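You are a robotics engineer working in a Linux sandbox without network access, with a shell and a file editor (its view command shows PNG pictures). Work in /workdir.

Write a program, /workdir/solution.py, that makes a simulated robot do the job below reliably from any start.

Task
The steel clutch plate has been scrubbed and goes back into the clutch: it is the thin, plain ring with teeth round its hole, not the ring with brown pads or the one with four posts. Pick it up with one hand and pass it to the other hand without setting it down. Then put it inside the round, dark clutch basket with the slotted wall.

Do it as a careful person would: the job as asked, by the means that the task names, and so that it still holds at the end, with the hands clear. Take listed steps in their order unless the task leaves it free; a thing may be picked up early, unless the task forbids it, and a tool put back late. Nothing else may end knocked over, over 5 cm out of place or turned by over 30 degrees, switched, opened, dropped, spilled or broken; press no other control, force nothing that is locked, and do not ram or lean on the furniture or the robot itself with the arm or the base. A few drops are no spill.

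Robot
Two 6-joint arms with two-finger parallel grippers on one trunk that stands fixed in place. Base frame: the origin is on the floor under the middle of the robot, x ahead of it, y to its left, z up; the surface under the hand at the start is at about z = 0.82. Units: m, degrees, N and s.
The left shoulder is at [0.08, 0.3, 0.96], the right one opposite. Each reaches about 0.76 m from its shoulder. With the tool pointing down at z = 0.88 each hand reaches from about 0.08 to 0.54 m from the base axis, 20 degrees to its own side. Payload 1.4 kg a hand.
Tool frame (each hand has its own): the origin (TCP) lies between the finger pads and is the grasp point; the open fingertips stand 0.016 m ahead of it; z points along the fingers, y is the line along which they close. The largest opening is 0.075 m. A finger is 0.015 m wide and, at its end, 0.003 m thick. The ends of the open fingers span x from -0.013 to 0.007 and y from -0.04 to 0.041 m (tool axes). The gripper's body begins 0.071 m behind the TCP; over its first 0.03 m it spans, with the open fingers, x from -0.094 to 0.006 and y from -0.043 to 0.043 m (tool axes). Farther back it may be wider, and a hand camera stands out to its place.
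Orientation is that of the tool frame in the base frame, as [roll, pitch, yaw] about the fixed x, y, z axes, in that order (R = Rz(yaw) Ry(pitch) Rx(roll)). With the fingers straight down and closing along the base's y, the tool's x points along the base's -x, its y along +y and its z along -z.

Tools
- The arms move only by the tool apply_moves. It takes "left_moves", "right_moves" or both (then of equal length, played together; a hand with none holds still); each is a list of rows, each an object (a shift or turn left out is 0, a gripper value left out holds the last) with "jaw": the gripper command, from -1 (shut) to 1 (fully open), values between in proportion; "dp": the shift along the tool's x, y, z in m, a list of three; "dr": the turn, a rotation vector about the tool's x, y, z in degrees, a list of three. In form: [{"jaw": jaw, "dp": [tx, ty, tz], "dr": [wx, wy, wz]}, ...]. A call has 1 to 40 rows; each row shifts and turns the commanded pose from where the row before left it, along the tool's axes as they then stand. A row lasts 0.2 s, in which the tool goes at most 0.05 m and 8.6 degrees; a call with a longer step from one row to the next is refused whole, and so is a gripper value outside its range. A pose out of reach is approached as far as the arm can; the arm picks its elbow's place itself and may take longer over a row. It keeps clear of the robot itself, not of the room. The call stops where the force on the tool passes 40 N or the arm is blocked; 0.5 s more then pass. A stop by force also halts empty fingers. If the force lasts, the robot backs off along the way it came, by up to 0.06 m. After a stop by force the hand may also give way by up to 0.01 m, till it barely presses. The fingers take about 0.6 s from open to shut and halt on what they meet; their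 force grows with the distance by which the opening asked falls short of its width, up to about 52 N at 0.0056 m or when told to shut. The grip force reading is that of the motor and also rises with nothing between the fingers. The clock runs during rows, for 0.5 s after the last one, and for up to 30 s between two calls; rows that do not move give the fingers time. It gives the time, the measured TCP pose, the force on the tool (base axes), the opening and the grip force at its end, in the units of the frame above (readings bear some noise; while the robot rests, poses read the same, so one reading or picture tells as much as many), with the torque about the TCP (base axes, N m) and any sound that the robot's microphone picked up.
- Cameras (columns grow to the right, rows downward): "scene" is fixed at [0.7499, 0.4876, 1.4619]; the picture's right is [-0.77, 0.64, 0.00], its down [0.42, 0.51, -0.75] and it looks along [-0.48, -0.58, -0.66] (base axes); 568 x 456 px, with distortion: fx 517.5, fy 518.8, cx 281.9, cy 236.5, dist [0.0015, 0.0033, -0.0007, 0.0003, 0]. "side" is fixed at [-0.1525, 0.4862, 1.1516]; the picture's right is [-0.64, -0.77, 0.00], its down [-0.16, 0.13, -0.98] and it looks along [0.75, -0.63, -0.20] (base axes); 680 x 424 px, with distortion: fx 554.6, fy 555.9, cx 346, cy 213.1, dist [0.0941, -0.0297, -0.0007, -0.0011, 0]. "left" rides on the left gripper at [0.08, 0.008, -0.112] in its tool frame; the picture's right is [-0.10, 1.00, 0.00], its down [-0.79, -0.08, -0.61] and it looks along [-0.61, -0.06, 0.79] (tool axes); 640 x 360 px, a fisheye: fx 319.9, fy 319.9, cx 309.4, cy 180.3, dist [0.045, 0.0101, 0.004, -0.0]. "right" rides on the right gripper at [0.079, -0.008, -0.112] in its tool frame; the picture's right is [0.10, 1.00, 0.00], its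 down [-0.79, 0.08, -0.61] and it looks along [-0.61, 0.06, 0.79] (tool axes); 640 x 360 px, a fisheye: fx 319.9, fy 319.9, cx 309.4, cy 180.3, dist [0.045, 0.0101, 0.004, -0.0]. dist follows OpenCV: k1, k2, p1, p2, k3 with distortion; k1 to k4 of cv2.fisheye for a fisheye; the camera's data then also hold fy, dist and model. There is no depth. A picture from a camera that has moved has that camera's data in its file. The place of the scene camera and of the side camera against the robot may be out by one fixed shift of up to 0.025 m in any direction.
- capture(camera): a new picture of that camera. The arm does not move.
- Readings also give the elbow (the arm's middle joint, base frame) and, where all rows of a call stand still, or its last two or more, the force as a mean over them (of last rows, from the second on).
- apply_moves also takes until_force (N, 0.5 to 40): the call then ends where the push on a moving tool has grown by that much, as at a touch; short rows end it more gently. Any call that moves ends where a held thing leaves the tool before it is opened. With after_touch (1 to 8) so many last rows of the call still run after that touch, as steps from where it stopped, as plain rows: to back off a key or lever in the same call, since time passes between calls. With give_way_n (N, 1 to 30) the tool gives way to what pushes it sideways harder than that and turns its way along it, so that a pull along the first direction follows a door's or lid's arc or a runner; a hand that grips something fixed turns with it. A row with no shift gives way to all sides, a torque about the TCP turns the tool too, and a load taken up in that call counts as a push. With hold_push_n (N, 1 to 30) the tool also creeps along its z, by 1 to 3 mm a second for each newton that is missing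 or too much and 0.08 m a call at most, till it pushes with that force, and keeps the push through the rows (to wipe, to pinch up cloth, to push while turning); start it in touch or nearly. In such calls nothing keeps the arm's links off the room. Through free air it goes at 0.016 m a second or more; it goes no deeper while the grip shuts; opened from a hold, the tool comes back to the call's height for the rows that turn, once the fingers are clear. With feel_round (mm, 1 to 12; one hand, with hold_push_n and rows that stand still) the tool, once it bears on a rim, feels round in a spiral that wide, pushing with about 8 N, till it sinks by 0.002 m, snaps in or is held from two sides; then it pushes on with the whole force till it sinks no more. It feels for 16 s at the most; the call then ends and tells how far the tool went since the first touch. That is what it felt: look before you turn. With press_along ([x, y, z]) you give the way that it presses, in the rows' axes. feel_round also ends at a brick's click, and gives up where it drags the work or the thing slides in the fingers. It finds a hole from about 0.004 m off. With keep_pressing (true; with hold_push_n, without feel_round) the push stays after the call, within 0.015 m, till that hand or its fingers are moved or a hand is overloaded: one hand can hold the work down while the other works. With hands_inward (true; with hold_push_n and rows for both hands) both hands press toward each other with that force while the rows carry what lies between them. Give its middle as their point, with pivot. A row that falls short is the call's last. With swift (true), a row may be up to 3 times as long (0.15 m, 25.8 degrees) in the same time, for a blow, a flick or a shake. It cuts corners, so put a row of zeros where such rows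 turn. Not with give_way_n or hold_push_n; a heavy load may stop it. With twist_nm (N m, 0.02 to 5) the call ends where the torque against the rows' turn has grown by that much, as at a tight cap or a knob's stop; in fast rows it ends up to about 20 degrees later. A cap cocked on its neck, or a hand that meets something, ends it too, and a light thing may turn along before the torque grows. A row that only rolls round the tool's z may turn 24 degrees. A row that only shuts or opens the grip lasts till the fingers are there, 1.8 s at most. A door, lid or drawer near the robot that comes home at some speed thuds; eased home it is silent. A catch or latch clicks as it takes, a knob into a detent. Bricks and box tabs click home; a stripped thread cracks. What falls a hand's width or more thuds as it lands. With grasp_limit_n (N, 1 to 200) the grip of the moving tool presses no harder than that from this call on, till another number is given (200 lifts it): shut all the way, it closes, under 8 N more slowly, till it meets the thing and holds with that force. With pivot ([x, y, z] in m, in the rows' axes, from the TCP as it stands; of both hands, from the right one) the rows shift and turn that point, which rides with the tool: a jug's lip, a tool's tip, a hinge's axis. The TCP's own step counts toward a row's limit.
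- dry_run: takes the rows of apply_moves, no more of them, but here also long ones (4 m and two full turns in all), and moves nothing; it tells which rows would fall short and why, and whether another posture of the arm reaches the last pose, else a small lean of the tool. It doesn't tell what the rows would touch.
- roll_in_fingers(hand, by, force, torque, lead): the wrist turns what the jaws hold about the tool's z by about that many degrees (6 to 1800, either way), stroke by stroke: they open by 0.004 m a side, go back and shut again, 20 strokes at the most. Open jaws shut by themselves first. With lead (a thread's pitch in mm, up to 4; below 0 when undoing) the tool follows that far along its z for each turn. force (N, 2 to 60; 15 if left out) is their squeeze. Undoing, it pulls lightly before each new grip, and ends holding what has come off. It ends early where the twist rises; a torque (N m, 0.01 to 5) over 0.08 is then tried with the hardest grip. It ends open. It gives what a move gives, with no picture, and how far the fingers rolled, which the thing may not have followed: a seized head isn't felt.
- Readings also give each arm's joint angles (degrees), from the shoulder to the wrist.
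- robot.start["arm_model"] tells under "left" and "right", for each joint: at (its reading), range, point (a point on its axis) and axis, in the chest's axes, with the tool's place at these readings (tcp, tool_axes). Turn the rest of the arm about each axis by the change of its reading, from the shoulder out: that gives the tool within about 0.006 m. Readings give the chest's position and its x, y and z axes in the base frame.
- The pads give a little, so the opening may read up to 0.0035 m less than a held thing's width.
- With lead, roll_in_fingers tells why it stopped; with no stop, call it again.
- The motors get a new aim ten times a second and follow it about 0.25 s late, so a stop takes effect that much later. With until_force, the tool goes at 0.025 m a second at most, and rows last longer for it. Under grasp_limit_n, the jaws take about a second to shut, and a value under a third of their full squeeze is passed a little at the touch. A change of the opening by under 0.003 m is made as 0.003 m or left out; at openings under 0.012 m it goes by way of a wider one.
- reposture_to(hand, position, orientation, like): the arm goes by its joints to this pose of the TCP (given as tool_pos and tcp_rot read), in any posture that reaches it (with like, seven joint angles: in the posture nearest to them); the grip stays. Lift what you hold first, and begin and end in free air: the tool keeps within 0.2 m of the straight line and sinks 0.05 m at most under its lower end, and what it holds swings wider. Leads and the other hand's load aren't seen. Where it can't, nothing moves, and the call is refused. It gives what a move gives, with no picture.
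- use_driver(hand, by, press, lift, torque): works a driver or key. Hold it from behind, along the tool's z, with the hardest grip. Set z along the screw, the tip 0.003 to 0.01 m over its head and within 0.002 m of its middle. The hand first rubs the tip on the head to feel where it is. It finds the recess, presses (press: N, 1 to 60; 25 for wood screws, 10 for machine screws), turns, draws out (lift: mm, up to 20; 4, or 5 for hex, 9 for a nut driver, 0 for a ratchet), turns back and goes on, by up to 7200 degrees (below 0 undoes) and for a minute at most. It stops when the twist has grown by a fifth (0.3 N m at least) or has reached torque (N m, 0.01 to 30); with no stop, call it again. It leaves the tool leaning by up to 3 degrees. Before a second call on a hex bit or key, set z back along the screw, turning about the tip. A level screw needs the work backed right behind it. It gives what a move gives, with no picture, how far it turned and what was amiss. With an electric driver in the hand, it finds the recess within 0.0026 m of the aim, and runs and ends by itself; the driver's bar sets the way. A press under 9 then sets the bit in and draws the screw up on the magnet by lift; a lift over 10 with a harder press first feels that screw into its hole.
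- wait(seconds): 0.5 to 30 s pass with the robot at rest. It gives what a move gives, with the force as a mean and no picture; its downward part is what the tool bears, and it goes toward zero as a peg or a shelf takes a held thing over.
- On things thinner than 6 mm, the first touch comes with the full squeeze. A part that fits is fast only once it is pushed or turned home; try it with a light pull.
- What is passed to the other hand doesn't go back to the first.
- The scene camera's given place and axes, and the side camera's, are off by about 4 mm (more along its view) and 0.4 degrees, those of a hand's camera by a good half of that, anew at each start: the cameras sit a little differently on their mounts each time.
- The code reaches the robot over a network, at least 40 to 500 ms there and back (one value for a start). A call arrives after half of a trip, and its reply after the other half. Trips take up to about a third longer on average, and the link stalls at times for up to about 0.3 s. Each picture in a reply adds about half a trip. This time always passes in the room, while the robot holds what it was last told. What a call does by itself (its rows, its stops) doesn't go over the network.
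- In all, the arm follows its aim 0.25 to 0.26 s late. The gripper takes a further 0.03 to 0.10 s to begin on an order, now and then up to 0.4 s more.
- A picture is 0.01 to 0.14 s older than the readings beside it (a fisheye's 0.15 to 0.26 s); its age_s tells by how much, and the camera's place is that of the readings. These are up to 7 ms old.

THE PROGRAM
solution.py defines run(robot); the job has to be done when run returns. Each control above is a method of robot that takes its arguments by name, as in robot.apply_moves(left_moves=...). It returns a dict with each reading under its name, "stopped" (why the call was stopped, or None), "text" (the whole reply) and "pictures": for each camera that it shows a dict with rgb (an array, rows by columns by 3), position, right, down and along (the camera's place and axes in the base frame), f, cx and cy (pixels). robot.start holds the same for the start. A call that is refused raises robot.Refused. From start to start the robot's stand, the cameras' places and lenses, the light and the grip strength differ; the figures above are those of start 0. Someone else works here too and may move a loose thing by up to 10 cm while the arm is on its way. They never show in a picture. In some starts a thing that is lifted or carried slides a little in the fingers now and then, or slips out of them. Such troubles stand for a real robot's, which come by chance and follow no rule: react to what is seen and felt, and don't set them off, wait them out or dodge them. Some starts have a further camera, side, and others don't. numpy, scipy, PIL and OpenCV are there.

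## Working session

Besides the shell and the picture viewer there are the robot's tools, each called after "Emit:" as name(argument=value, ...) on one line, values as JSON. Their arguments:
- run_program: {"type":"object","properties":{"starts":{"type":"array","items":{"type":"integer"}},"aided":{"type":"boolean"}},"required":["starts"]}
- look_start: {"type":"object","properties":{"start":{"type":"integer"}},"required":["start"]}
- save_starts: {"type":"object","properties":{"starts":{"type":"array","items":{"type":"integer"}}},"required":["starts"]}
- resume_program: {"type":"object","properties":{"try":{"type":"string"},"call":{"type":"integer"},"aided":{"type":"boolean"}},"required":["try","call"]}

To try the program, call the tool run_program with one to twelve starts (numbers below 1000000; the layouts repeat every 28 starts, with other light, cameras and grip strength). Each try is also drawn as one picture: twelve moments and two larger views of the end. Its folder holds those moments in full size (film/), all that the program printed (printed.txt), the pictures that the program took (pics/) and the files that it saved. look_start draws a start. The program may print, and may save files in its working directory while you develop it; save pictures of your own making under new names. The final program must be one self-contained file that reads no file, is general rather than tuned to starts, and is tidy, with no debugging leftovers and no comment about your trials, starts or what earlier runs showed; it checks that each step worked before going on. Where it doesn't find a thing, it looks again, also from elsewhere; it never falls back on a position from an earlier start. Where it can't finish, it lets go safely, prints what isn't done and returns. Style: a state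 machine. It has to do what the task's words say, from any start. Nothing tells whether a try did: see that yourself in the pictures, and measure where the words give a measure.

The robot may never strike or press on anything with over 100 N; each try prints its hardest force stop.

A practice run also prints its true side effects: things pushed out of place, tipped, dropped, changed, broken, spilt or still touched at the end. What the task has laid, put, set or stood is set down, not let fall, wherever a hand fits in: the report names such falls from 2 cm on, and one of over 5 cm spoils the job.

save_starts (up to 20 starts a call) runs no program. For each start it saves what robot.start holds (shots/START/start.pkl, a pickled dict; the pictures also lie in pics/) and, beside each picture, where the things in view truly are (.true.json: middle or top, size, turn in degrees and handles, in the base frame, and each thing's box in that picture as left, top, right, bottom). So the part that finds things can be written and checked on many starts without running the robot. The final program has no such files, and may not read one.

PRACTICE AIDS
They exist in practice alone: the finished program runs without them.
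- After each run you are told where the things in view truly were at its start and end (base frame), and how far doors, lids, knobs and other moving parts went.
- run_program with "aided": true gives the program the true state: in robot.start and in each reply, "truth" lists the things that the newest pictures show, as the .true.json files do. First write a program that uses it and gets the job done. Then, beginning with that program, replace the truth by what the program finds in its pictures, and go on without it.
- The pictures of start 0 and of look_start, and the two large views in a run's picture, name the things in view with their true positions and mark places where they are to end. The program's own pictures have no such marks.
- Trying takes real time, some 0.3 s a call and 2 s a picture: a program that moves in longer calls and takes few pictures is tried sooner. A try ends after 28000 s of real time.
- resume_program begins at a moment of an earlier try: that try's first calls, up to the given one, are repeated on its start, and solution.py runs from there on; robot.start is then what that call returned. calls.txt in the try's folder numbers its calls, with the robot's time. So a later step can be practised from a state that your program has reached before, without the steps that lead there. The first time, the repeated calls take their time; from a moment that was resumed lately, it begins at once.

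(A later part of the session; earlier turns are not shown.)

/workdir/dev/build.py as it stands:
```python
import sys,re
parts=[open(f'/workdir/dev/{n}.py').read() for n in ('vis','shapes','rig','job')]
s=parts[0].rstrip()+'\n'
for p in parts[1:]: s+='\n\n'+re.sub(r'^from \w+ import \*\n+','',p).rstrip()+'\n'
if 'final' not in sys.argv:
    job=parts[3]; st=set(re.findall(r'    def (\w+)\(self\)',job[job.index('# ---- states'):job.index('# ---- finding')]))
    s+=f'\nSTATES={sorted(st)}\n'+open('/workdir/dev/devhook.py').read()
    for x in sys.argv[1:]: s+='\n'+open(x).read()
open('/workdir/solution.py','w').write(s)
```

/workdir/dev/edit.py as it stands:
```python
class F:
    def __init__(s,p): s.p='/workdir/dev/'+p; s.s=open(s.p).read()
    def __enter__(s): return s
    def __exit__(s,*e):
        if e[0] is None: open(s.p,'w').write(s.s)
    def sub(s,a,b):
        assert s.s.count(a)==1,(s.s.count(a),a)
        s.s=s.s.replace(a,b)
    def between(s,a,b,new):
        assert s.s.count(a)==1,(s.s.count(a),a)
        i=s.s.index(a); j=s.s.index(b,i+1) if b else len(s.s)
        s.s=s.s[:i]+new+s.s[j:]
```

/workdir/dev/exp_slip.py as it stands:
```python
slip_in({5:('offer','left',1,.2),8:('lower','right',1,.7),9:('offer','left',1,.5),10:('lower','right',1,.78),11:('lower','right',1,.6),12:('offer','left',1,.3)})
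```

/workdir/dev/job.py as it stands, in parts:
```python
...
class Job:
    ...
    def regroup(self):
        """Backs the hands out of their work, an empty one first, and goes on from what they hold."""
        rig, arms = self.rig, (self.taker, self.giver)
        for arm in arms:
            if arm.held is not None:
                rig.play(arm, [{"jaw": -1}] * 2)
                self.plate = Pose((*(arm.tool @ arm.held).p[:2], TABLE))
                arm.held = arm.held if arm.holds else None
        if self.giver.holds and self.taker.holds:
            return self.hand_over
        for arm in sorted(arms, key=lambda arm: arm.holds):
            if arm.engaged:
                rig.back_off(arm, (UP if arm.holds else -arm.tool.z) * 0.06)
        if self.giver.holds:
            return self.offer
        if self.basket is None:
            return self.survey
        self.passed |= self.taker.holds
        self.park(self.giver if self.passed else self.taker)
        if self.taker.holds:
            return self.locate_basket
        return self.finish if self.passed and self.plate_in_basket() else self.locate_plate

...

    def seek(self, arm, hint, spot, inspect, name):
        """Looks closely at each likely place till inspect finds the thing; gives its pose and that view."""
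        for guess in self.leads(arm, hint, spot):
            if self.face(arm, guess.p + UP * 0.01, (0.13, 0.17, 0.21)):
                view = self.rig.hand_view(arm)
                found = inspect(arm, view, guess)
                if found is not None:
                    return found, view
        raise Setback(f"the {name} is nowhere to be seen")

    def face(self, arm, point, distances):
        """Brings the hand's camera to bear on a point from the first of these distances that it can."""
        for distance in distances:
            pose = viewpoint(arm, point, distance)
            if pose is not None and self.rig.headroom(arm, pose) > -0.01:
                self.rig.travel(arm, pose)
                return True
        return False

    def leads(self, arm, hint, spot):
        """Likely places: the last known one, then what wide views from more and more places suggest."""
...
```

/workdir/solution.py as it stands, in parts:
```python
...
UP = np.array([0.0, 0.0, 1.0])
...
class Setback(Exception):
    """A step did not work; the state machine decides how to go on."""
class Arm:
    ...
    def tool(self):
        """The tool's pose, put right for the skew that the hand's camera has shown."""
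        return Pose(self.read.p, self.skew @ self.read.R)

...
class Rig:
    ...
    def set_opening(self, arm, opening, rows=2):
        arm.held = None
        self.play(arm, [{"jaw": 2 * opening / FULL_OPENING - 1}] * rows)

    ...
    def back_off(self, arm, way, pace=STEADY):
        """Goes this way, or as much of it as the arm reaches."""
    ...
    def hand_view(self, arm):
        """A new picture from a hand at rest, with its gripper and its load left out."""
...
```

Emit:
run_program(starts=[0,1,2,3,4,5,6,7,8,9,10,11])

```text
start 0: the program ran to its end; ended at 165 s after 94 calls; force stops 0; side effects: none; picture: runs/016_start0/film.png
truly, at the start (base frame, m): steel clutch plate middle [0.52, 0.2, 0.931], turned 0.0 degrees; clutch basket top [0.48, -0.15, 0.825], turned 0.0 degrees; brake cable box middle [0.52, 0.2, 0.875], turned 90.0 degrees; clutch basket middle [0.48, -0.15, 0.84], turned 0.0 degrees; friction disc middle [0.578, 0.341, 0.828], turned 26.0 degrees; friction disc middle [0.578, 0.343, 0.825], turned 13.0 degrees; friction disc middle [0.578, 0.345, 0.822], turned 0.0 degrees; wash tray middle [0.618, -0.255, 0.847], turned 90.0 degrees; green nylon brush middle [0.598, -0.082, 0.83], turned 0.0 degrees; sprocket cover middle [0.611, -0.543, 0.834], turned 88.0 degrees; yellow wire brush middle [0.593, -0.039, 0.83], turned -8.0 degrees; red rag middle [0.628, 0.57, 0.823], its own corners [[0.532, 0.436, 0.821], [0.75, 0.47, 0.821], [0.721, 0.704, 0.821], [0.498, 0.673, 0.821]], 99% lying open; clutch hub middle [0.718, 0.07, 0.837], turned 0.0 degrees
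truly, at the end (base frame, m): steel clutch plate middle [0.48, -0.15, 0.826], turned 50.0 degrees; clutch basket top [0.482, -0.15, 0.825], turned 0.0 degrees; clutch basket middle [0.482, -0.15, 0.84], turned 0.0 degrees; green nylon brush middle [0.598, -0.082, 0.83], turned 0.0 degrees; wash tray middle [0.618, -0.255, 0.847], turned 90.0 degrees; brake cable box middle [0.52, 0.2, 0.875], turned 89.0 degrees; yellow wire brush middle [0.593, -0.039, 0.83], turned -8.0 degrees; friction disc middle [0.578, 0.341, 0.828], turned 26.0 degrees; friction disc middle [0.578, 0.343, 0.825], turned 13.0 degrees; friction disc middle [0.578, 0.345, 0.822], turned 0.0 degrees; oil dish middle [0.778, -0.07, 0.838], turned 0.0 degrees; clutch hub middle [0.718, 0.07, 0.837], turned 0.0 degrees; sprocket cover middle [0.611, -0.543, 0.834], turned 88.0 degrees; red rag middle [0.628, 0.57, 0.823], its own corners [[0.532, 0.436, 0.821], [0.75, 0.47, 0.821], [0.721, 0.704, 0.821], [0.498, 0.673, 0.821]], 99% lying open; purple-label oil bottle middle [0.878, -0.19, 0.919], turned -90.0 degrees; red cap middle [0.878, -0.19, 1.01], turned -90.0 degrees
truly, parts that move: degreaser spray trigger turns from 0 (shut) to 20 (open) degrees: -0 at the start, -0 to -0 on the way, -0 at the end
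survey locate_plate [TEST belief ('pinch', 0, 'stack', (0.07, 0.07))] pinch [Setback: the plate or the carton under it is not where it was.] regroup locate_plate pick_by_wall [STOP stopped in row 10 (left hand): the held thing left the tool; the commanded pose is now the measured one []] [Setback: stopped in row 10 (left hand): the held thing left the tool; the commanded pose is now the measured one.] regroup locate_plate pinch offer take hand_over locate_basket lower release verify finish [Done: the plate was passed from hand to hand and lies flat in the basket.]

start 1: the program ran to its end; ended at 162 s after 80 calls; force stops 0; side effects: none; picture: runs/016_start1/film.png
truly, at the start (base frame, m): steel clutch plate middle [0.57, 0.2, 0.931], turned 0.0 degrees; clutch basket top [0.53, -0.15, 0.825], turned 0.0 degrees; brake cable box middle [0.57, 0.2, 0.875], turned 90.0 degrees; clutch basket middle [0.53, -0.15, 0.84], turned 0.0 degrees; friction disc middle [0.628, 0.341, 0.828], turned 26.0 degrees; friction disc middle [0.628, 0.343, 0.825], turned 13.0 degrees; friction disc middle [0.628, 0.345, 0.822], turned 0.0 degrees; wash tray middle [0.668, -0.255, 0.847], turned 90.0 degrees; green nylon brush middle [0.648, -0.082, 0.83], turned 0.0 degrees; sprocket cover middle [0.661, -0.543, 0.834], turned 88.0 degrees; yellow wire brush middle [0.643, -0.039, 0.83], turned -8.0 degrees; red rag middle [0.678, 0.57, 0.823], its own corners [[0.582, 0.436, 0.821], [0.8, 0.47, 0.821], [0.771, 0.704, 0.821], [0.548, 0.673, 0.821]], 99% lying open; clutch hub middle [0.768, 0.07, 0.837], turned 0.0 degrees
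truly, at the end (base frame, m): steel clutch plate middle [0.531, -0.15, 0.826], turned 64.0 degrees; clutch basket top [0.532, -0.15, 0.825], turned 0.0 degrees; clutch basket middle [0.532, -0.15, 0.84], turned 0.0 degrees; wash tray middle [0.668, -0.255, 0.847], turned 90.0 degrees; green nylon brush middle [0.648, -0.082, 0.83], turned 0.0 degrees; yellow wire brush middle [0.643, -0.039, 0.83], turned -8.0 degrees; brake cable box middle [0.57, 0.2, 0.875], turned 90.0 degrees; friction disc middle [0.628, 0.341, 0.828], turned 26.0 degrees; friction disc middle [0.628, 0.343, 0.825], turned 13.0 degrees; friction disc middle [0.628, 0.345, 0.822], turned 0.0 degrees; oil dish middle [0.828, -0.07, 0.838], turned 0.0 degrees; clutch hub middle [0.768, 0.07, 0.837], turned 0.0 degrees; sprocket cover middle [0.661, -0.543, 0.834], turned 88.0 degrees
survey locate_plate [TEST belief ('pinch', 0, 'stack', (0.09, -0.04))] pinch [Setback: the plate or the carton under it is not where it was.] regroup locate_plate pinch offer take hand_over locate_basket lower release verify finish [Done: the plate was passed from hand to hand and lies flat in the basket.]

start 2: the program ran to its end; ended at 134 s after 67 calls; force stops 0; side effects: none; picture: runs/016_start2/film.png
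truly, at the start (base frame, m): steel clutch plate middle [0.52, 0.25, 0.931], turned 0.0 degrees; clutch basket top [0.48, -0.1, 0.825], turned 0.0 degrees; brake cable box middle [0.52, 0.25, 0.875], turned 90.0 degrees; friction disc middle [0.578, 0.391, 0.828], turned 26.0 degrees; friction disc middle [0.578, 0.393, 0.825], turned 13.0 degrees; friction disc middle [0.578, 0.395, 0.822], turned 0.0 degrees; clutch basket middle [0.48, -0.1, 0.84], turned 0.0 degrees; wash tray middle [0.618, -0.205, 0.847], turned 90.0 degrees; sprocket cover middle [0.611, -0.493, 0.834], turned 88.0 degrees; green nylon brush middle [0.598, -0.032, 0.83], turned 0.0 degrees; yellow wire brush middle [0.593, 0.011, 0.83], turned -8.0 degrees; clutch hub middle [0.718, 0.12, 0.837], turned 0.0 degrees; red rag middle [0.628, 0.62, 0.823], its own corners [[0.532, 0.486, 0.821], [0.75, 0.52, 0.821], [0.721, 0.754, 0.821], [0.498, 0.723, 0.821]], 99% lying open; clutch bolt middle [0.839, 0.275, 0.828], turned -12.0 degrees; clutch bolt middle [0.839, 0.245, 0.828], turned 8.0 degrees
truly, at the end (base frame, m): steel clutch plate middle [0.483, -0.099, 0.826], turned 48.0 degrees; clutch basket top [0.483, -0.099, 0.825], turned 0.0 degrees; clutch basket middle [0.483, -0.099, 0.84], turned 0.0 degrees; wash tray middle [0.618, -0.205, 0.847], turned 90.0 degrees; green nylon brush middle [0.598, -0.032, 0.83], turned 0.0 degrees; brake cable box middle [0.521, 0.249, 0.875], turned 90.0 degrees; yellow wire brush middle [0.593, 0.011, 0.83], turned -8.0 degrees; friction disc middle [0.578, 0.391, 0.828], turned 26.0 degrees; friction disc middle [0.578, 0.393, 0.825], turned 13.0 degrees; friction disc middle [0.578, 0.395, 0.822], turned 0.0 degrees; oil dish middle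 [0.778, -0.02, 0.838], turned 0.0 degrees; clutch hub middle [0.718, 0.12, 0.837], turned 0.0 degrees; sprocket cover middle [0.611, -0.493, 0.834], turned 88.0 degrees; purple-label oil bottle middle [0.878, -0.14, 0.919], turned -90.0 degrees; red cap middle [0.878, -0.14, 1.01], turned -90.0 degrees
survey locate_plate pinch [TEST belief ('pinch', 1, 'stack', (-0.05, 0.06))] offer take hand_over locate_basket lower release verify finish [Done: the plate was passed from hand to hand and lies flat in the basket.]

start 3: the program ran to its end; ended at 133 s after 75 calls; force stops 0; side effects: none; picture: runs/016_start3/film.png
truly, at the start (base frame, m): steel clutch plate middle [0.52, 0.2, 0.931], turned 0.0 degrees; clutch basket top [0.48, -0.15, 0.825], turned 0.0 degrees; brake cable box middle [0.52, 0.2, 0.875], turned 90.0 degrees; clutch basket middle [0.48, -0.15, 0.84], turned 0.0 degrees; friction disc middle [0.578, 0.341, 0.828], turned 26.0 degrees; friction disc middle [0.578, 0.343, 0.825], turned 13.0 degrees; friction disc middle [0.578, 0.345, 0.822], turned 0.0 degrees; wash tray middle [0.618, -0.255, 0.847], turned 90.0 degrees; right workbench drawer middle [0.521, -0.277, 0.678], slid to 0.0 (shut 0.0, open 0.545); left workbench drawer middle [0.521, 0.418, 0.678], slid to 0.0 (shut 0.0, open 0.545); green nylon brush middle [0.598, -0.082, 0.83], turned 0.0 degrees; sprocket cover middle [0.611, -0.543, 0.834], turned 88.0 degrees; yellow wire brush middle [0.593, -0.039, 0.83], turned -8.0 degrees; red rag middle [0.628, 0.57, 0.823], its own corners [[0.532, 0.436, 0.821], [0.75, 0.47, 0.821], [0.721, 0.704, 0.821], [0.498, 0.673, 0.821]], 99% lying open; clutch hub middle [0.718, 0.07, 0.837], turned 0.0 degrees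; oil dish middle [0.778, -0.07, 0.838], turned 0.0 degrees
truly, at the end (base frame, m): steel clutch plate middle [0.481, -0.148, 0.826], turned 50.0 degrees; clutch basket top [0.481, -0.15, 0.825], turned 0.0 degrees; clutch basket middle [0.481, -0.15, 0.84], turned 0.0 degrees; green nylon brush middle [0.598, -0.082, 0.83], turned 0.0 degrees; wash tray middle [0.618, -0.255, 0.847], turned 90.0 degrees; yellow wire brush middle [0.593, -0.039, 0.83], turned -8.0 degrees; brake cable box middle [0.52, 0.2, 0.875], turned 90.0 degrees; friction disc middle [0.578, 0.341, 0.828], turned 26.0 degrees; friction disc middle [0.578, 0.343, 0.825], turned 13.0 degrees; right workbench drawer middle [0.521, -0.277, 0.678], slid to 0.0 (shut 0.0, open 0.545); friction disc middle [0.578, 0.345, 0.822], turned 0.0 degrees; oil dish middle [0.778, -0.07, 0.838], turned 0.0 degrees; clutch hub middle [0.718, 0.07, 0.837], turned 0.0 degrees; left workbench drawer middle [0.521, 0.418, 0.678], slid to 0.0 (shut 0.0, open 0.545); sprocket cover middle [0.611, -0.543, 0.834], turned 88.0 degrees; red rag middle [0.628, 0.57, 0.823], its own corners [[0.532, 0.436, 0.821], [0.75, 0.47, 0.821], [0.721, 0.704, 0.821], [0.498, 0.673, 0.821]], 99% lying open
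truly, parts that move: right workbench drawer slides from 0 (shut) to 545 (open) mm: 0 at the start, 0 to 0 on the way, 0 at the end; left workbench drawer slides from 0 (shut) to 545 (open) mm: 0 at the start, 0 to 0 on the way, 0 at the end
survey locate_plate [TEST belief ('pinch', 0, 'plate', (0, 0.03))] pinch [Setback: the plate or the carton under it is not where it was.] regroup locate_plate pinch offer take hand_over locate_basket lower release verify finish [Done: the plate was passed from hand to hand and lies flat in the basket.]

start 4: the program ran to its end; ended at 136 s after 69 calls; force stops 0; side effects: none; picture: runs/016_start4/film.png
truly, at the start (base frame, m): steel clutch plate middle [0.57, 0.2, 0.931], turned 0.0 degrees; clutch basket top [0.53, -0.15, 0.825], turned 0.0 degrees; brake cable box middle [0.57, 0.2, 0.875], turned 90.0 degrees; clutch basket middle [0.53, -0.15, 0.84], turned 0.0 degrees; friction disc middle [0.628, 0.341, 0.828], turned 26.0 degrees; friction disc middle [0.628, 0.343, 0.825], turned 13.0 degrees; friction disc middle [0.628, 0.345, 0.822], turned 0.0 degrees; wash tray middle [0.668, -0.255, 0.847], turned 90.0 degrees; green nylon brush middle [0.648, -0.082, 0.83], turned 0.0 degrees; sprocket cover middle [0.661, -0.543, 0.834], turned 88.0 degrees; yellow wire brush middle [0.643, -0.039, 0.83], turned -8.0 degrees; red rag middle [0.678, 0.57, 0.823], its own corners [[0.582, 0.436, 0.821], [0.8, 0.47, 0.821], [0.771, 0.704, 0.821], [0.548, 0.673, 0.821]], 99% lying open; clutch hub middle [0.768, 0.07, 0.837], turned 0.0 degrees
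truly, at the end (base frame, m): steel clutch plate middle [0.532, -0.149, 0.826], turned 55.0 degrees; clutch basket top [0.532, -0.15, 0.825], turned 0.0 degrees; clutch basket middle [0.532, -0.15, 0.84], turned 0.0 degrees; wash tray middle [0.668, -0.255, 0.847], turned 90.0 degrees; green nylon brush middle [0.648, -0.082, 0.83], turned 0.0 degrees; yellow wire brush middle [0.643, -0.039, 0.83], turned -8.0 degrees; brake cable box middle [0.57, 0.2, 0.875], turned 90.0 degrees; friction disc middle [0.628, 0.341, 0.828], turned 26.0 degrees; friction disc middle [0.628, 0.343, 0.825], turned 13.0 degrees; friction disc middle [0.628, 0.345, 0.822], turned 0.0 degrees; oil dish middle [0.828, -0.07, 0.838], turned 0.0 degrees; clutch hub middle [0.768, 0.07, 0.837], turned 0.0 degrees; sprocket cover middle [0.661, -0.543, 0.834], turned 88.0 degrees; red cap middle [0.928, -0.19, 1.01], turned -90.0 degrees; purple-label oil bottle middle [0.928, -0.19, 0.919], turned -90.0 degrees
survey locate_plate pinch offer take hand_over locate_basket [TEST belief ('lower', 0, 'basket', (0.05, 0.08))] lower [Setback: the right arm has no free way to its next pose.] regroup locate_basket lower release verify finish [Done: the plate was passed from hand to hand and lies flat in the basket.]

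start 5: the program ran to its end; ended at 141 s after 76 calls; force stops 0; side effects: none; picture: runs/016_start5/film.png
truly, at the start (base frame, m): steel clutch plate middle [0.52, 0.25, 0.931], turned 0.0 degrees; clutch basket top [0.48, -0.1, 0.825], turned 0.0 degrees; clutch basket middle [0.48, -0.1, 0.84], turned 0.0 degrees; brake cable box middle [0.52, 0.25, 0.875], turned 90.0 degrees; wash tray middle [0.618, -0.205, 0.847], turned 90.0 degrees; sprocket cover middle [0.611, -0.493, 0.834], turned 88.0 degrees; friction disc middle [0.578, 0.391, 0.828], turned 26.0 degrees; friction disc middle [0.578, 0.393, 0.825], turned 13.0 degrees; friction disc middle [0.578, 0.395, 0.822], turned 0.0 degrees; green nylon brush middle [0.598, -0.032, 0.83], turned 0.0 degrees; yellow wire brush middle [0.593, 0.011, 0.83], turned -8.0 degrees
truly, at the end (base frame, m): steel clutch plate middle [0.48, -0.1, 0.826], turned 50.0 degrees; clutch basket top [0.482, -0.099, 0.825], turned -1.0 degrees; clutch basket middle [0.482, -0.099, 0.84], turned -1.0 degrees; wash tray middle [0.618, -0.205, 0.847], turned 90.0 degrees; green nylon brush middle [0.598, -0.032, 0.83], turned 0.0 degrees; brake cable box middle [0.521, 0.249, 0.875], turned 90.0 degrees; yellow wire brush middle [0.593, 0.011, 0.83], turned -8.0 degrees; friction disc middle [0.578, 0.391, 0.828], turned 26.0 degrees; friction disc middle [0.578, 0.393, 0.825], turned 13.0 degrees; friction disc middle [0.578, 0.395, 0.822], turned 0.0 degrees; oil dish middle [0.778, -0.02, 0.838], turned 0.0 degrees; clutch hub middle [0.718, 0.12, 0.837], turned 0.0 degrees; sprocket cover middle [0.611, -0.493, 0.834], turned 88.0 degrees; red cap middle [0.878, -0.14, 1.01], turned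 -90.0 degrees; purple-label oil bottle middle [0.878, -0.14, 0.919], turned -90.0 degrees
survey locate_plate pinch offer take hand_over locate_basket [TEST belief ('lower', 0, 'basket', (-0.07, -0.07))] lower [Setback: the basket is not where it was.] regroup locate_basket lower release verify finish [Done: the plate was passed from hand to hand and lies flat in the basket.]

start 6: the program ran to its end; ended at 104 s after 64 calls; force stops 0; side effects: none; picture: runs/016_start6/film.png
truly, at the start (base frame, m): steel clutch plate middle [0.52, 0.2, 0.931], turned 0.0 degrees; clutch basket top [0.48, -0.15, 0.825], turned 0.0 degrees; brake cable box middle [0.52, 0.2, 0.875], turned 90.0 degrees; clutch basket middle [0.48, -0.15, 0.84], turned 0.0 degrees; friction disc middle [0.578, 0.341, 0.828], turned 26.0 degrees; friction disc middle [0.578, 0.343, 0.825], turned 13.0 degrees; friction disc middle [0.578, 0.345, 0.822], turned 0.0 degrees; wash tray middle [0.618, -0.255, 0.847], turned 90.0 degrees; right workbench drawer middle [0.521, -0.277, 0.678], slid to 0.0 (shut 0.0, open 0.545); green nylon brush middle [0.598, -0.082, 0.83], turned 0.0 degrees; sprocket cover middle [0.611, -0.543, 0.834], turned 88.0 degrees; yellow wire brush middle [0.593, -0.039, 0.83], turned -8.0 degrees; red rag middle [0.628, 0.57, 0.823], its own corners [[0.532, 0.436, 0.821], [0.75, 0.47, 0.821], [0.721, 0.704, 0.821], [0.498, 0.673, 0.821]], 99% lying open; clutch hub middle [0.718, 0.07, 0.837], turned 0.0 degrees; oil dish middle [0.778, -0.07, 0.838], turned 0.0 degrees; clutch bolt middle [0.839, 0.225, 0.828], turned -12.0 degrees
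truly, at the end (base frame, m): steel clutch plate middle [0.48, -0.151, 0.826], turned 68.0 degrees; clutch basket top [0.48, -0.15, 0.825], turned 0.0 degrees; clutch basket middle [0.48, -0.15, 0.84], turned 0.0 degrees; green nylon brush middle [0.598, -0.082, 0.83], turned 0.0 degrees; wash tray middle [0.618, -0.255, 0.847], turned 90.0 degrees; brake cable box middle [0.52, 0.2, 0.875], turned 90.0 degrees; yellow wire brush middle [0.593, -0.039, 0.83], turned -8.0 degrees; friction disc middle [0.578, 0.341, 0.828], turned 26.0 degrees; friction disc middle [0.578, 0.343, 0.825], turned 13.0 degrees; friction disc middle [0.578, 0.345, 0.822], turned 0.0 degrees; right workbench drawer middle [0.521, -0.277, 0.678], slid to 0.0 (shut 0.0, open 0.545); oil dish middle [0.778, -0.07, 0.838], turned 0.0 degrees; clutch hub middle [0.718, 0.07, 0.837], turned 0.0 degrees; sprocket cover middle [0.611, -0.543, 0.834], turned 88.0 degrees; red rag middle [0.628, 0.57, 0.823], its own corners [[0.532, 0.436, 0.821], [0.75, 0.47, 0.821], [0.721, 0.704, 0.821], [0.498, 0.673, 0.821]], 99% lying open; red cap middle [0.878, -0.19, 1.01], turned -90.0 degrees
truly, parts that move: right workbench drawer slides from 0 (shut) to 545 (open) mm: 0 at the start, 0 to 0 on the way, 0 at the end
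survey locate_plate pinch offer take hand_over locate_basket [TEST belief ('lower', 0, 'basket', (0.02, 0.025))] lower release verify finish [Done: the plate was passed from hand to hand and lies flat in the basket.]

start 7: the program ran to its end; ended at 112 s after 60 calls; force stops 0; side effects: none; picture: runs/016_start7/film.png
truly, at the start (base frame, m): steel clutch plate middle [0.57, 0.2, 0.931], turned 0.0 degrees; clutch basket top [0.53, -0.15, 0.825], turned 0.0 degrees; brake cable box middle [0.57, 0.2, 0.875], turned 90.0 degrees; clutch basket middle [0.53, -0.15, 0.84], turned 0.0 degrees; friction disc middle [0.628, 0.341, 0.828], turned 26.0 degrees; friction disc middle [0.628, 0.343, 0.825], turned 13.0 degrees; friction disc middle [0.628, 0.345, 0.822], turned 0.0 degrees; right workbench drawer middle [0.571, -0.277, 0.678], slid to 0.0 (shut 0.0, open 0.545); wash tray middle [0.668, -0.255, 0.847], turned 90.0 degrees; left workbench drawer middle [0.571, 0.418, 0.678], slid to 0.0 (shut 0.0, open 0.545); green nylon brush middle [0.648, -0.082, 0.83], turned 0.0 degrees; sprocket cover middle [0.661, -0.543, 0.834], turned 88.0 degrees; yellow wire brush middle [0.643, -0.039, 0.83], turned -8.0 degrees; red rag middle [0.678, 0.57, 0.823], its own corners [[0.582, 0.436, 0.821], [0.8, 0.47, 0.821], [0.771, 0.704, 0.821], [0.548, 0.673, 0.821]], 99% lying open; clutch hub middle [0.768, 0.07, 0.837], turned 0.0 degrees
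truly, at the end (base frame, m): steel clutch plate middle [0.532, -0.15, 0.826], turned 52.0 degrees; clutch basket top [0.532, -0.15, 0.825], turned 0.0 degrees; clutch basket middle [0.532, -0.15, 0.84], turned 0.0 degrees; wash tray middle [0.668, -0.255, 0.847], turned 90.0 degrees; green nylon brush middle [0.648, -0.082, 0.83], turned 0.0 degrees; yellow wire brush middle [0.643, -0.039, 0.83], turned -8.0 degrees; brake cable box middle [0.57, 0.2, 0.875], turned 90.0 degrees; right workbench drawer middle [0.571, -0.277, 0.678], slid to 0.0 (shut 0.0, open 0.545); friction disc middle [0.628, 0.341, 0.828], turned 26.0 degrees; friction disc middle [0.628, 0.343, 0.825], turned 13.0 degrees; friction disc middle [0.628, 0.345, 0.822], turned 0.0 degrees; oil dish middle [0.828, -0.07, 0.838], turned 0.0 degrees; clutch hub middle [0.768, 0.07, 0.837], turned 0.0 degrees; left workbench drawer middle [0.571, 0.418, 0.678], slid to 0.0 (shut 0.0, open 0.545); sprocket cover middle [0.661, -0.543, 0.834], turned 88.0 degrees; red cap middle [0.928, -0.19, 1.01], turned -90.0 degrees
truly, parts that move: right workbench drawer slides from 0 (shut) to 545 (open) mm: 0 at the start, 0 to 0 on the way, 0 at the end; left workbench drawer slides from 0 (shut) to 545 (open) mm: 0 at the start, 0 to 0 on the way, 0 at the end
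survey locate_plate pinch offer take hand_over [TEST belief ('locate_basket', 0, 'basket', (-0.09, 0.04))] locate_basket lower release verify finish [Done: the plate was passed from hand to hand and lies flat in the basket.]

start 8: the program ran to its end; ended at 148 s after 75 calls; force stops 0; side effects: none; picture: runs/016_start8/film.png
truly, at the start (base frame, m): steel clutch plate middle [0.52, 0.25, 0.931], turned 0.0 degrees; clutch basket top [0.48, -0.1, 0.825], turned 0.0 degrees; brake cable box middle [0.52, 0.25, 0.875], turned 90.0 degrees; clutch basket middle [0.48, -0.1, 0.84], turned 0.0 degrees; wash tray middle [0.618, -0.205, 0.847], turned 90.0 degrees; friction disc middle [0.578, 0.391, 0.828], turned 26.0 degrees; sprocket cover middle [0.611, -0.493, 0.834], turned 88.0 degrees; friction disc middle [0.578, 0.393, 0.825], turned 13.0 degrees; green nylon brush middle [0.598, -0.032, 0.83], turned 0.0 degrees; yellow wire brush middle [0.593, 0.011, 0.83], turned -8.0 degrees
truly, at the end (base frame, m): steel clutch plate middle [0.482, -0.1, 0.826], turned 69.0 degrees; clutch basket top [0.482, -0.1, 0.825], turned 0.0 degrees; clutch basket middle [0.482, -0.1, 0.84], turned 0.0 degrees; wash tray middle [0.618, -0.205, 0.847], turned 90.0 degrees; green nylon brush middle [0.598, -0.032, 0.83], turned 0.0 degrees; brake cable box middle [0.52, 0.25, 0.875], turned 90.0 degrees; yellow wire brush middle [0.593, 0.011, 0.83], turned -8.0 degrees; friction disc middle [0.578, 0.391, 0.828], turned 26.0 degrees; friction disc middle [0.578, 0.393, 0.825], turned 13.0 degrees; friction disc middle [0.578, 0.395, 0.822], turned 0.0 degrees; oil dish middle [0.778, -0.02, 0.838], turned 0.0 degrees; clutch hub middle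 [0.718, 0.12, 0.837], turned 0.0 degrees; sprocket cover middle [0.611, -0.493, 0.834], turned 88.0 degrees; red cap middle [0.878, -0.14, 1.01], turned -90.0 degrees; purple-label oil bottle middle [0.878, -0.14, 0.919], turned -90.0 degrees
survey locate_plate pinch offer take hand_over locate_basket lower [TEST belief ('lower', 1, 'basket', (0, -0.06))] [Setback: the basket is not where it was.] regroup locate_basket lower release verify finish [Done: the plate was passed from hand to hand and lies flat in the basket.]

start 9: the program ran to its end; ended at 7 s after 4 calls; force stops 0; side effects: none; picture: runs/016_start9/film.png
truly, at the start (base frame, m): steel clutch plate middle [0.52, 0.2, 0.931], turned 0.0 degrees; clutch basket top [0.48, -0.15, 0.825], turned 0.0 degrees; brake cable box middle [0.52, 0.2, 0.875], turned 90.0 degrees; clutch basket middle [0.48, -0.15, 0.84], turned 0.0 degrees; friction disc middle [0.578, 0.341, 0.828], turned 26.0 degrees; friction disc middle [0.578, 0.343, 0.825], turned 13.0 degrees; friction disc middle [0.578, 0.345, 0.822], turned 0.0 degrees; wash tray middle [0.618, -0.255, 0.847], turned 90.0 degrees; green nylon brush middle [0.598, -0.082, 0.83], turned 0.0 degrees; sprocket cover middle [0.611, -0.543, 0.834], turned 88.0 degrees; yellow wire brush middle [0.593, -0.039, 0.83], turned -8.0 degrees; red rag middle [0.628, 0.57, 0.823], its own corners [[0.532, 0.436, 0.821], [0.75, 0.47, 0.821], [0.721, 0.704, 0.821], [0.498, 0.673, 0.821]], 99% lying open; clutch hub middle [0.718, 0.07, 0.837], turned 0.0 degrees; oil dish middle [0.778, -0.07, 0.838], turned 0.0 degrees; clutch bolt middle [0.839, 0.225, 0.828], turned -12.0 degrees
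truly, at the end (base frame, m): steel clutch plate middle [0.52, 0.2, 0.931], turned 0.0 degrees; clutch basket top [0.48, -0.15, 0.825], turned 0.0 degrees; brake cable box middle [0.52, 0.2, 0.875], turned 90.0 degrees; clutch basket middle [0.48, -0.15, 0.84], turned 0.0 degrees; friction disc middle [0.578, 0.341, 0.828], turned 26.0 degrees; friction disc middle [0.578, 0.343, 0.825], turned 13.0 degrees; friction disc middle [0.578, 0.345, 0.822], turned 0.0 degrees; wash tray middle [0.618, -0.255, 0.847], turned 90.0 degrees; green nylon brush middle [0.598, -0.082, 0.83], turned 0.0 degrees; yellow wire brush middle [0.593, -0.039, 0.83], turned -8.0 degrees; red rag middle [0.628, 0.57, 0.823], its own corners [[0.532, 0.436, 0.821], [0.75, 0.47, 0.821], [0.721, 0.704, 0.821], [0.498, 0.673, 0.821]], 99% lying open; clutch hub middle [0.718, 0.07, 0.837], turned 0.0 degrees; oil dish middle [0.778, -0.07, 0.838], turned 0.0 degrees; clutch bolt middle [0.839, 0.225, 0.828], turned -12.0 degrees
survey [TEST belief ('locate_plate', 0, 'plate', (0.06, -0.08))] [Traceback (most recent call last):] [File "solution.py", line 1320, in run] [try: _run(_Spy(robot))] [~~~~^^^^^^^^^^^^^] [File "solution.py", line 1234, in run] [Job(robot).run()] [~~~~~~~~~~~~~~^^] [File "solution.py", line 855, in run] [state = state()] [File "solution.py", line 1370, in g] [CUR['state']=n; _apply(self,0); return f(self)] [~~~~~~^^^^^^^^] [File "solution.py", line 1364, in _apply] [if sc[2] in('stack','plate'): job.plate=job.plate.shifted(d)] [^^^^^^^^^^^^^^^^^] [AttributeError: 'NoneType' object has no attribute 'shifted']

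start 10: the program ran to its end; ended at 102 s after 60 calls; force stops 0; side effects: none; picture: runs/016_start10/film.png
truly, at the start (base frame, m): steel clutch plate middle [0.57, 0.2, 0.931], turned 0.0 degrees; clutch basket top [0.53, -0.15, 0.825], turned 0.0 degrees; brake cable box middle [0.57, 0.2, 0.875], turned 90.0 degrees; clutch basket middle [0.53, -0.15, 0.84], turned 0.0 degrees; friction disc middle [0.628, 0.341, 0.828], turned 26.0 degrees; friction disc middle [0.628, 0.343, 0.825], turned 13.0 degrees; friction disc middle [0.628, 0.345, 0.822], turned 0.0 degrees; wash tray middle [0.668, -0.255, 0.847], turned 90.0 degrees; green nylon brush middle [0.648, -0.082, 0.83], turned 0.0 degrees; sprocket cover middle [0.661, -0.543, 0.834], turned 88.0 degrees; yellow wire brush middle [0.643, -0.039, 0.83], turned -8.0 degrees; red rag middle [0.678, 0.57, 0.823], its own corners [[0.582, 0.436, 0.821], [0.8, 0.47, 0.821], [0.771, 0.704, 0.821], [0.548, 0.673, 0.821]], 99% lying open; clutch hub middle [0.768, 0.07, 0.837], turned 0.0 degrees
truly, at the end (base frame, m): steel clutch plate middle [0.528, -0.15, 0.826], turned 49.0 degrees; clutch basket top [0.53, -0.15, 0.825], turned 0.0 degrees; clutch basket middle [0.53, -0.15, 0.84], turned 0.0 degrees; green nylon brush middle [0.648, -0.082, 0.83], turned 0.0 degrees; wash tray middle [0.668, -0.255, 0.847], turned 90.0 degrees; yellow wire brush middle [0.643, -0.039, 0.83], turned -8.0 degrees; brake cable box middle [0.57, 0.2, 0.875], turned 90.0 degrees; friction disc middle [0.628, 0.341, 0.828], turned 26.0 degrees; friction disc middle [0.628, 0.343, 0.825], turned 13.0 degrees; friction disc middle [0.628, 0.345, 0.822], turned 0.0 degrees; oil dish middle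 [0.828, -0.07, 0.838], turned 0.0 degrees; clutch hub middle [0.768, 0.07, 0.837], turned 0.0 degrees; sprocket cover middle [0.661, -0.543, 0.834], turned 88.0 degrees; red cap middle [0.928, -0.19, 1.01], turned -90.0 degrees; purple-label oil bottle middle [0.928, -0.19, 0.919], turned -90.0 degrees
survey locate_plate [TEST belief ('pinch', 0, 'stack', (-0.03, -0.035))] pinch offer take hand_over locate_basket lower release verify finish [Done: the plate was passed from hand to hand and lies flat in the basket.]

start 11: the program ran to its end; ended at 118 s after 71 calls; force stops 0; side effects: none; picture: runs/016_start11/film.png
truly, at the start (base frame, m): steel clutch plate middle [0.52, 0.25, 0.931], turned 0.0 degrees; clutch basket top [0.48, -0.1, 0.825], turned 0.0 degrees; brake cable box middle [0.52, 0.25, 0.875], turned 90.0 degrees; clutch basket middle [0.48, -0.1, 0.84], turned 0.0 degrees; wash tray middle [0.618, -0.205, 0.847], turned 90.0 degrees; sprocket cover middle [0.611, -0.493, 0.834], turned 88.0 degrees; friction disc middle [0.578, 0.391, 0.828], turned 26.0 degrees; friction disc middle [0.578, 0.393, 0.825], turned 13.0 degrees; friction disc middle [0.578, 0.395, 0.822], turned 0.0 degrees; green nylon brush middle [0.598, -0.032, 0.83], turned 0.0 degrees; yellow wire brush middle [0.593, 0.011, 0.83], turned -8.0 degrees; clutch hub middle [0.718, 0.12, 0.837], turned 0.0 degrees
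truly, at the end (base frame, m): steel clutch plate middle [0.481, -0.097, 0.826], turned 49.0 degrees; clutch basket top [0.482, -0.097, 0.825], turned -3.0 degrees; clutch basket middle [0.482, -0.097, 0.84], turned -3.0 degrees; wash tray middle [0.618, -0.205, 0.847], turned 90.0 degrees; green nylon brush middle [0.603, -0.032, 0.83], turned 0.0 degrees; brake cable box middle [0.52, 0.25, 0.875], turned 90.0 degrees; yellow wire brush middle [0.593, 0.011, 0.83], turned -8.0 degrees; friction disc middle [0.578, 0.391, 0.828], turned 26.0 degrees; friction disc middle [0.578, 0.393, 0.825], turned 13.0 degrees; friction disc middle [0.578, 0.395, 0.822], turned 0.0 degrees; oil dish middle [0.778, -0.02, 0.838], turned 0.0 degrees; clutch hub middle [0.718, 0.12, 0.837], turned 0.0 degrees; sprocket cover middle [0.611, -0.493, 0.834], turned 88.0 degrees; purple-label oil bottle middle [0.878, -0.14, 0.919], turned -90.0 degrees; red cap middle [0.878, -0.14, 1.01], turned -90.0 degrees
survey locate_plate pinch offer take hand_over locate_basket lower [TEST belief ('lower', 1, 'basket', (-0.03, 0.01))] release verify finish [Done: the plate was passed from hand to hand and lies flat in the basket.]
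```

```bash
cd /workdir; cut -c1-200 runs/016_start0/trace.txt | sed -n 1,62p; python3 dev/show.py 16:0 3,4,5,6,7,8 3 0.7
```

```text
== survey
  v0 Plate [499.9 200.  928.7] lean 0.1 sup [0.76 1.  ] teeth 0.51 clut 0.00 0.06
  v0 Basket [ 458.  -152.1  820. ] lean 0.1 sup [0.71 1.  ] 
#2 t4.7 r n12 [ 396. -173.  988.] err [-2.9  0.8 -3.2] 0.7 F[-3. -3. -3.] w0.075 g0.1
  v1 Basket [ 470.5 -157.4  806.9] lean 4.9 sup [0.78 1.  ] 
== locate_plate
#5 t9.5 l n12 [ 442.  211. 1060.] err [-0.4 -1.7  3.4] 0.4 F[-3.  2. -3.] w0.075 g0.0
  v2 Plate [531.8 186.8 936.4] lean 3.4 sup [0.88 1.  ] teeth 0.68 clut 0.03 0.05 intool [-49.2  -3.6 146.5] n [-0.27 -0.03 -0.96]
  v2 Box [532.8 186.8 934.2] lean 4.0 sup [0.92 0.75] 
TEST belief ('pinch', 0, 'stack', (0.07, 0.07))
== pinch
#8 t11.9 l n2 [ 442.  211. 1060.]  F[-3.  1. -3.] w0.075 g0.1 JAW
#9 t20.2 l n36 [ 512.  308. 1012.] err [ 0.3  0.9 -3.5] 0.5 F[1. 0. 2.] w0.075 g0.0
  v3 Stack NONE
Setback: the plate or the carton under it is not where it was.
== regroup
#12 t24.3 r n9 [ 343. -301. 1012.] err [ 2.5 -1.2  3. ] 0.9 F[ 3.  1. -0.] w0.075 g0.0
== locate_plate
#13 t32.0 l n33 [ 522.  262. 1046.] err [ 3.  -0.1 -2.4] 0.9 F[ 0. -0. -2.] w0.075 g0.0
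  v4 Plate [522.2 194.5 933.6] lean 1.1 sup [0.79 0.65] teeth 0.57 clut 0.00 0.06 intool [ 46.  -67.  103.7] n [-0.45 -0.03 -0.89]
  v4 Box NONE
== pick_by_wall
#16 t35.7 l n2 [ 521.  263. 1051.]  F[-1.  1. -3.] w0.05 g0.1 JAW
#17 t42.6 l n28 [ 495.  226. 1013.] err [-0.9  0.2 -5.3] 1.1 F[-9.  3. -4.] w0.05 g0.0
  v5 Plate [515.1 190.2 934.2] lean 4.0 sup [0.8  0.89] teeth 0.62 clut 0.02 0.00 intool [-23.1  32.   79.3] n [ 0.02  0.11 -0.99]
#20 t45.0 l n4 [486. 207. 980.] err [ 2.7 -0.5  4. ] 1.1 F[ 3. -1.  2.] w0.05 g0.1
  v6 Plate [515.9 186.6 927.6] lean 3.3 sup [0.93 0.88] teeth 0.58 clut 0.00 0.03 intool [-3.9 39.1 49.9] n [ 0.06 -0.01 -1.  ]
#23 t47.8 l n7 [482. 206. 951.] err [-0.9  0.1 -1.6] 0.6 F[ 6. -3.  1.] w0.05 g0.0
#24 t48.8 l n2 [483. 206. 951.] err [-0.6  0.1 -1.3] 0.2 F[-2. -1. -1.] w0.05 g0.0
  v7 Plate [516.7 189.4 929.8] lean 1.4 sup [0.94 0.87] teeth 0.50 clut 0.00 0.02 intool [ 2.9 38.7 19.4] n [-0.02 -0.03 -1.  ]
#27 t51.2 l n4 [484. 206. 949.] err [ 1.2 -2.4 10. ] 1.3 F[ 7. -3.  5.] w0.0499 g0.0
#28 t52.8 l n4 [487. 207. 949.]  F[ 2. -1.  3.] w0.0285 g51.2 JAW
  STOP stopped in row 10 (left hand): the held thing left the tool; the commanded pose is now the measured one []
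#29 t55.7 l n13 [484. 208. 986.] err [  0.7  -1.1 -12.7] 1.4 F[-0. -0.  0.] w0.0 g39.5
Setback: stopped in row 10 (left hand): the held thing left the tool; the commanded pose is now the measured one.
== regroup
#30 t56.6 l n2 [484. 208. 986.]  F[ 0. -1.  0.] w0.0 g40.4 JAW
#31 t58.4 l n6 [ 482.  208. 1043.] err [-0.1 -0.3 -3.1] 0.8 F[ 1. -0. -2.] w0.0 g40.2
#32 t59.8 r n3 [ 342. -299. 1011.] err [1.9 0.6 1.9] 0.5 F[-0. -0.  1.] w0.075 g0.1
== locate_plate
#33 t66.0 l n25 [452. 206. 993.] err [0.5 0.7 1.5] 0.7 F[ 2. -0.  2.] w0.0 g39.8
  v8 Plate NONE
  v9 Plate [508.6 192.3 926. ] lean 0.2 sup [0.86 1.  ] teeth 0.48 clut 0.15 0.05
#37 t70.0 l n5 [ 451.  206. 1052.] err [-0.7  0.  -1.4] 0.4 F[-0. -0. -1.] w0.0 g39.7
  v10 Plate [534.7 182.5 931. ] lean 1.0 sup [0.86 0.88] teeth 0.66 clut 0.28 0.05 intool [-45.5  -4.1 142.1] n [-0.32 -0.01 -0.95]
  v10 Box [524.5 189.5 930.2] lean 0.1 sup [0.92 0.77] 
== pinch
#40 t72.9 l n2 [ 450.  206. 1055.]  F[3. 0. 2.] w0.075 g0.1 JAW
#41 t80.5 l n33 [ 451.  238. 1020.] err [-0.3  1.8  0.1] 0.4 F[ 3.  1. -1.] w0.075 g0.2
  v11 Stack [517.2 202.6 938.1] lean 2.9 sup [0.87 0.73] 
#44 t83.5 l n5 [436. 241. 973.] err [-1.3 -0.2  0.9] 0.6 F[-0. -0.  4.] w0.075 g0.1
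  v12 Stack [515.7 200.2 935.5] lean 0.3 sup [0.84 0.86] 
#47 t86.4 l n6 [448. 229. 952.] err [-1.3 -1.9  0.2] 0.5 F[-2.  0.  2.] w0.075 g0.0
#48 t88.5 l n8 [474. 206. 939.] err [0.7 0.3 0.3] 0.3 F[-4.  1.  2.] w0.075 g0.0
#49 t90.3 l n4 [474. 205. 938.]  F[-1.  0.  1.] w0.0011 g51.7 JAW
#50 t92.7 l n9 [474. 205. 973.] err [ 1.1 -0.7 -5.5] 1.6 F[-1.  0. -0.] w0.0011 g52.0
== offer
#51 t98.5 l n26 [374.  44. 960.] err [ 0.8  0.4 -0.3] 0.4 F[-0.  0.  2.] w0.0011 g52.2
== take
#52 t99.7 r n2 [ 341. -299. 1009.]  F[-1. -0. -0.] w0.054 g0.1 JAW
#53 t103.6 r n15 [ 391.  -53. 1031.] err [ 1.7 -0.1 -3.3] 0.3 F[-5. -4. -5.] w0.054 g0.1
  v13 Plate [425.7  18.4 946.4] lean 31.4 sup [0.8  0.93] teeth 0.85 clut 0.40 0.06 intool [-12.1  32.4 110.4] n [ 0.03 -0.   -1.  ]
```

View /tmp/a.png

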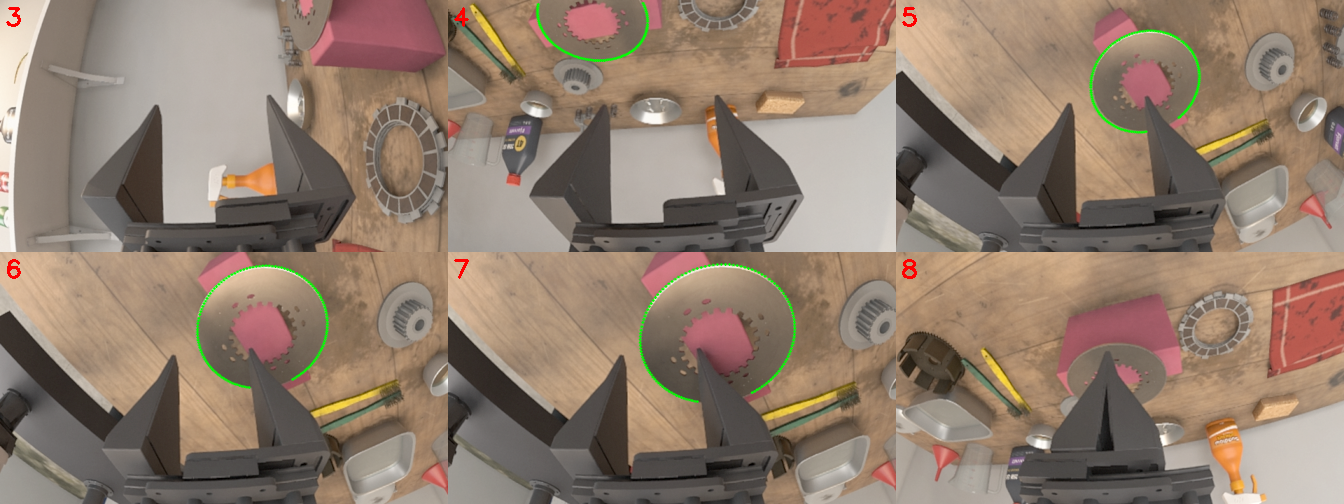

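```bash
cd /workdir/dev; python3 - <<'EOF'
from edit import F
with F('job.py') as f:
    f.between('''    def seek(self, arm, hint, spot, inspect, name):''','''    def face(self''','''    def seek(self, arm, hint, spot, inspect, name):
        """Looks closely at each likely place till inspect finds the thing; gives its pose and that view."""
        for guess in self.leads(arm, hint, spot):
            sighting = self.look_at(arm, guess, inspect)
            if sighting is not None:
                off_centre = np.linalg.norm(sighting[0].p - guess.p) > 0.05
                return off_centre and self.look_at(arm, sighting[0], inspect) or sighting
        raise Setback(f"the {name} is nowhere to be seen")

    def look_at(self, arm, guess, inspect):
        if not self.face(arm, guess.p + UP * 0.01, (0.13, 0.17, 0.21)):
            return None
        view = self.rig.hand_view(arm)
        found = inspect(arm, view, guess)
        return found and (found, view)

''')
    f.sub('''                rig.back_off(arm, (UP if arm.holds else -arm.tool.z) * 0.06)
''','''                rig.back_off(arm, (UP if arm.holds else -arm.tool.z) * 0.06)
            if not arm.holds and arm.opening < 0.04:
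                rig.set_opening(arm, 0.05)
''')
EOF
sed -i 's/slip_in({.*/slip_in({5:("offer","left",1,.2),8:("lower","right",1,.7),13:("offer","left",1,.12),14:("offer","left",1,.7),15:("locate_basket","right",1,.5),16:("lower","right",1,.9)})/' exp_slip.py
sed -i 's/^_MOVES={0.*/_MOVES={0:("pinch",0,"stack",(.07,.07)),17:("locate_plate",0,"plate",(.06,-.08)),/; s/^        4:(.lower.*//; s/^        8:(.lower.*/}/' exp_move.py; head -5 exp_move.py
python3 build.py exp_base.py exp_move.py exp_slip.py; python3 -c "import ast;ast.parse(open('/workdir/solution.py').read())"
```

```text
# ================= EXPERIMENT: wrong beliefs stand in for moved things
_MOVES={0:("pinch",0,"stack",(.07,.07)),17:("locate_plate",0,"plate",(.06,-.08)),

}
def _apply(job,at):
```

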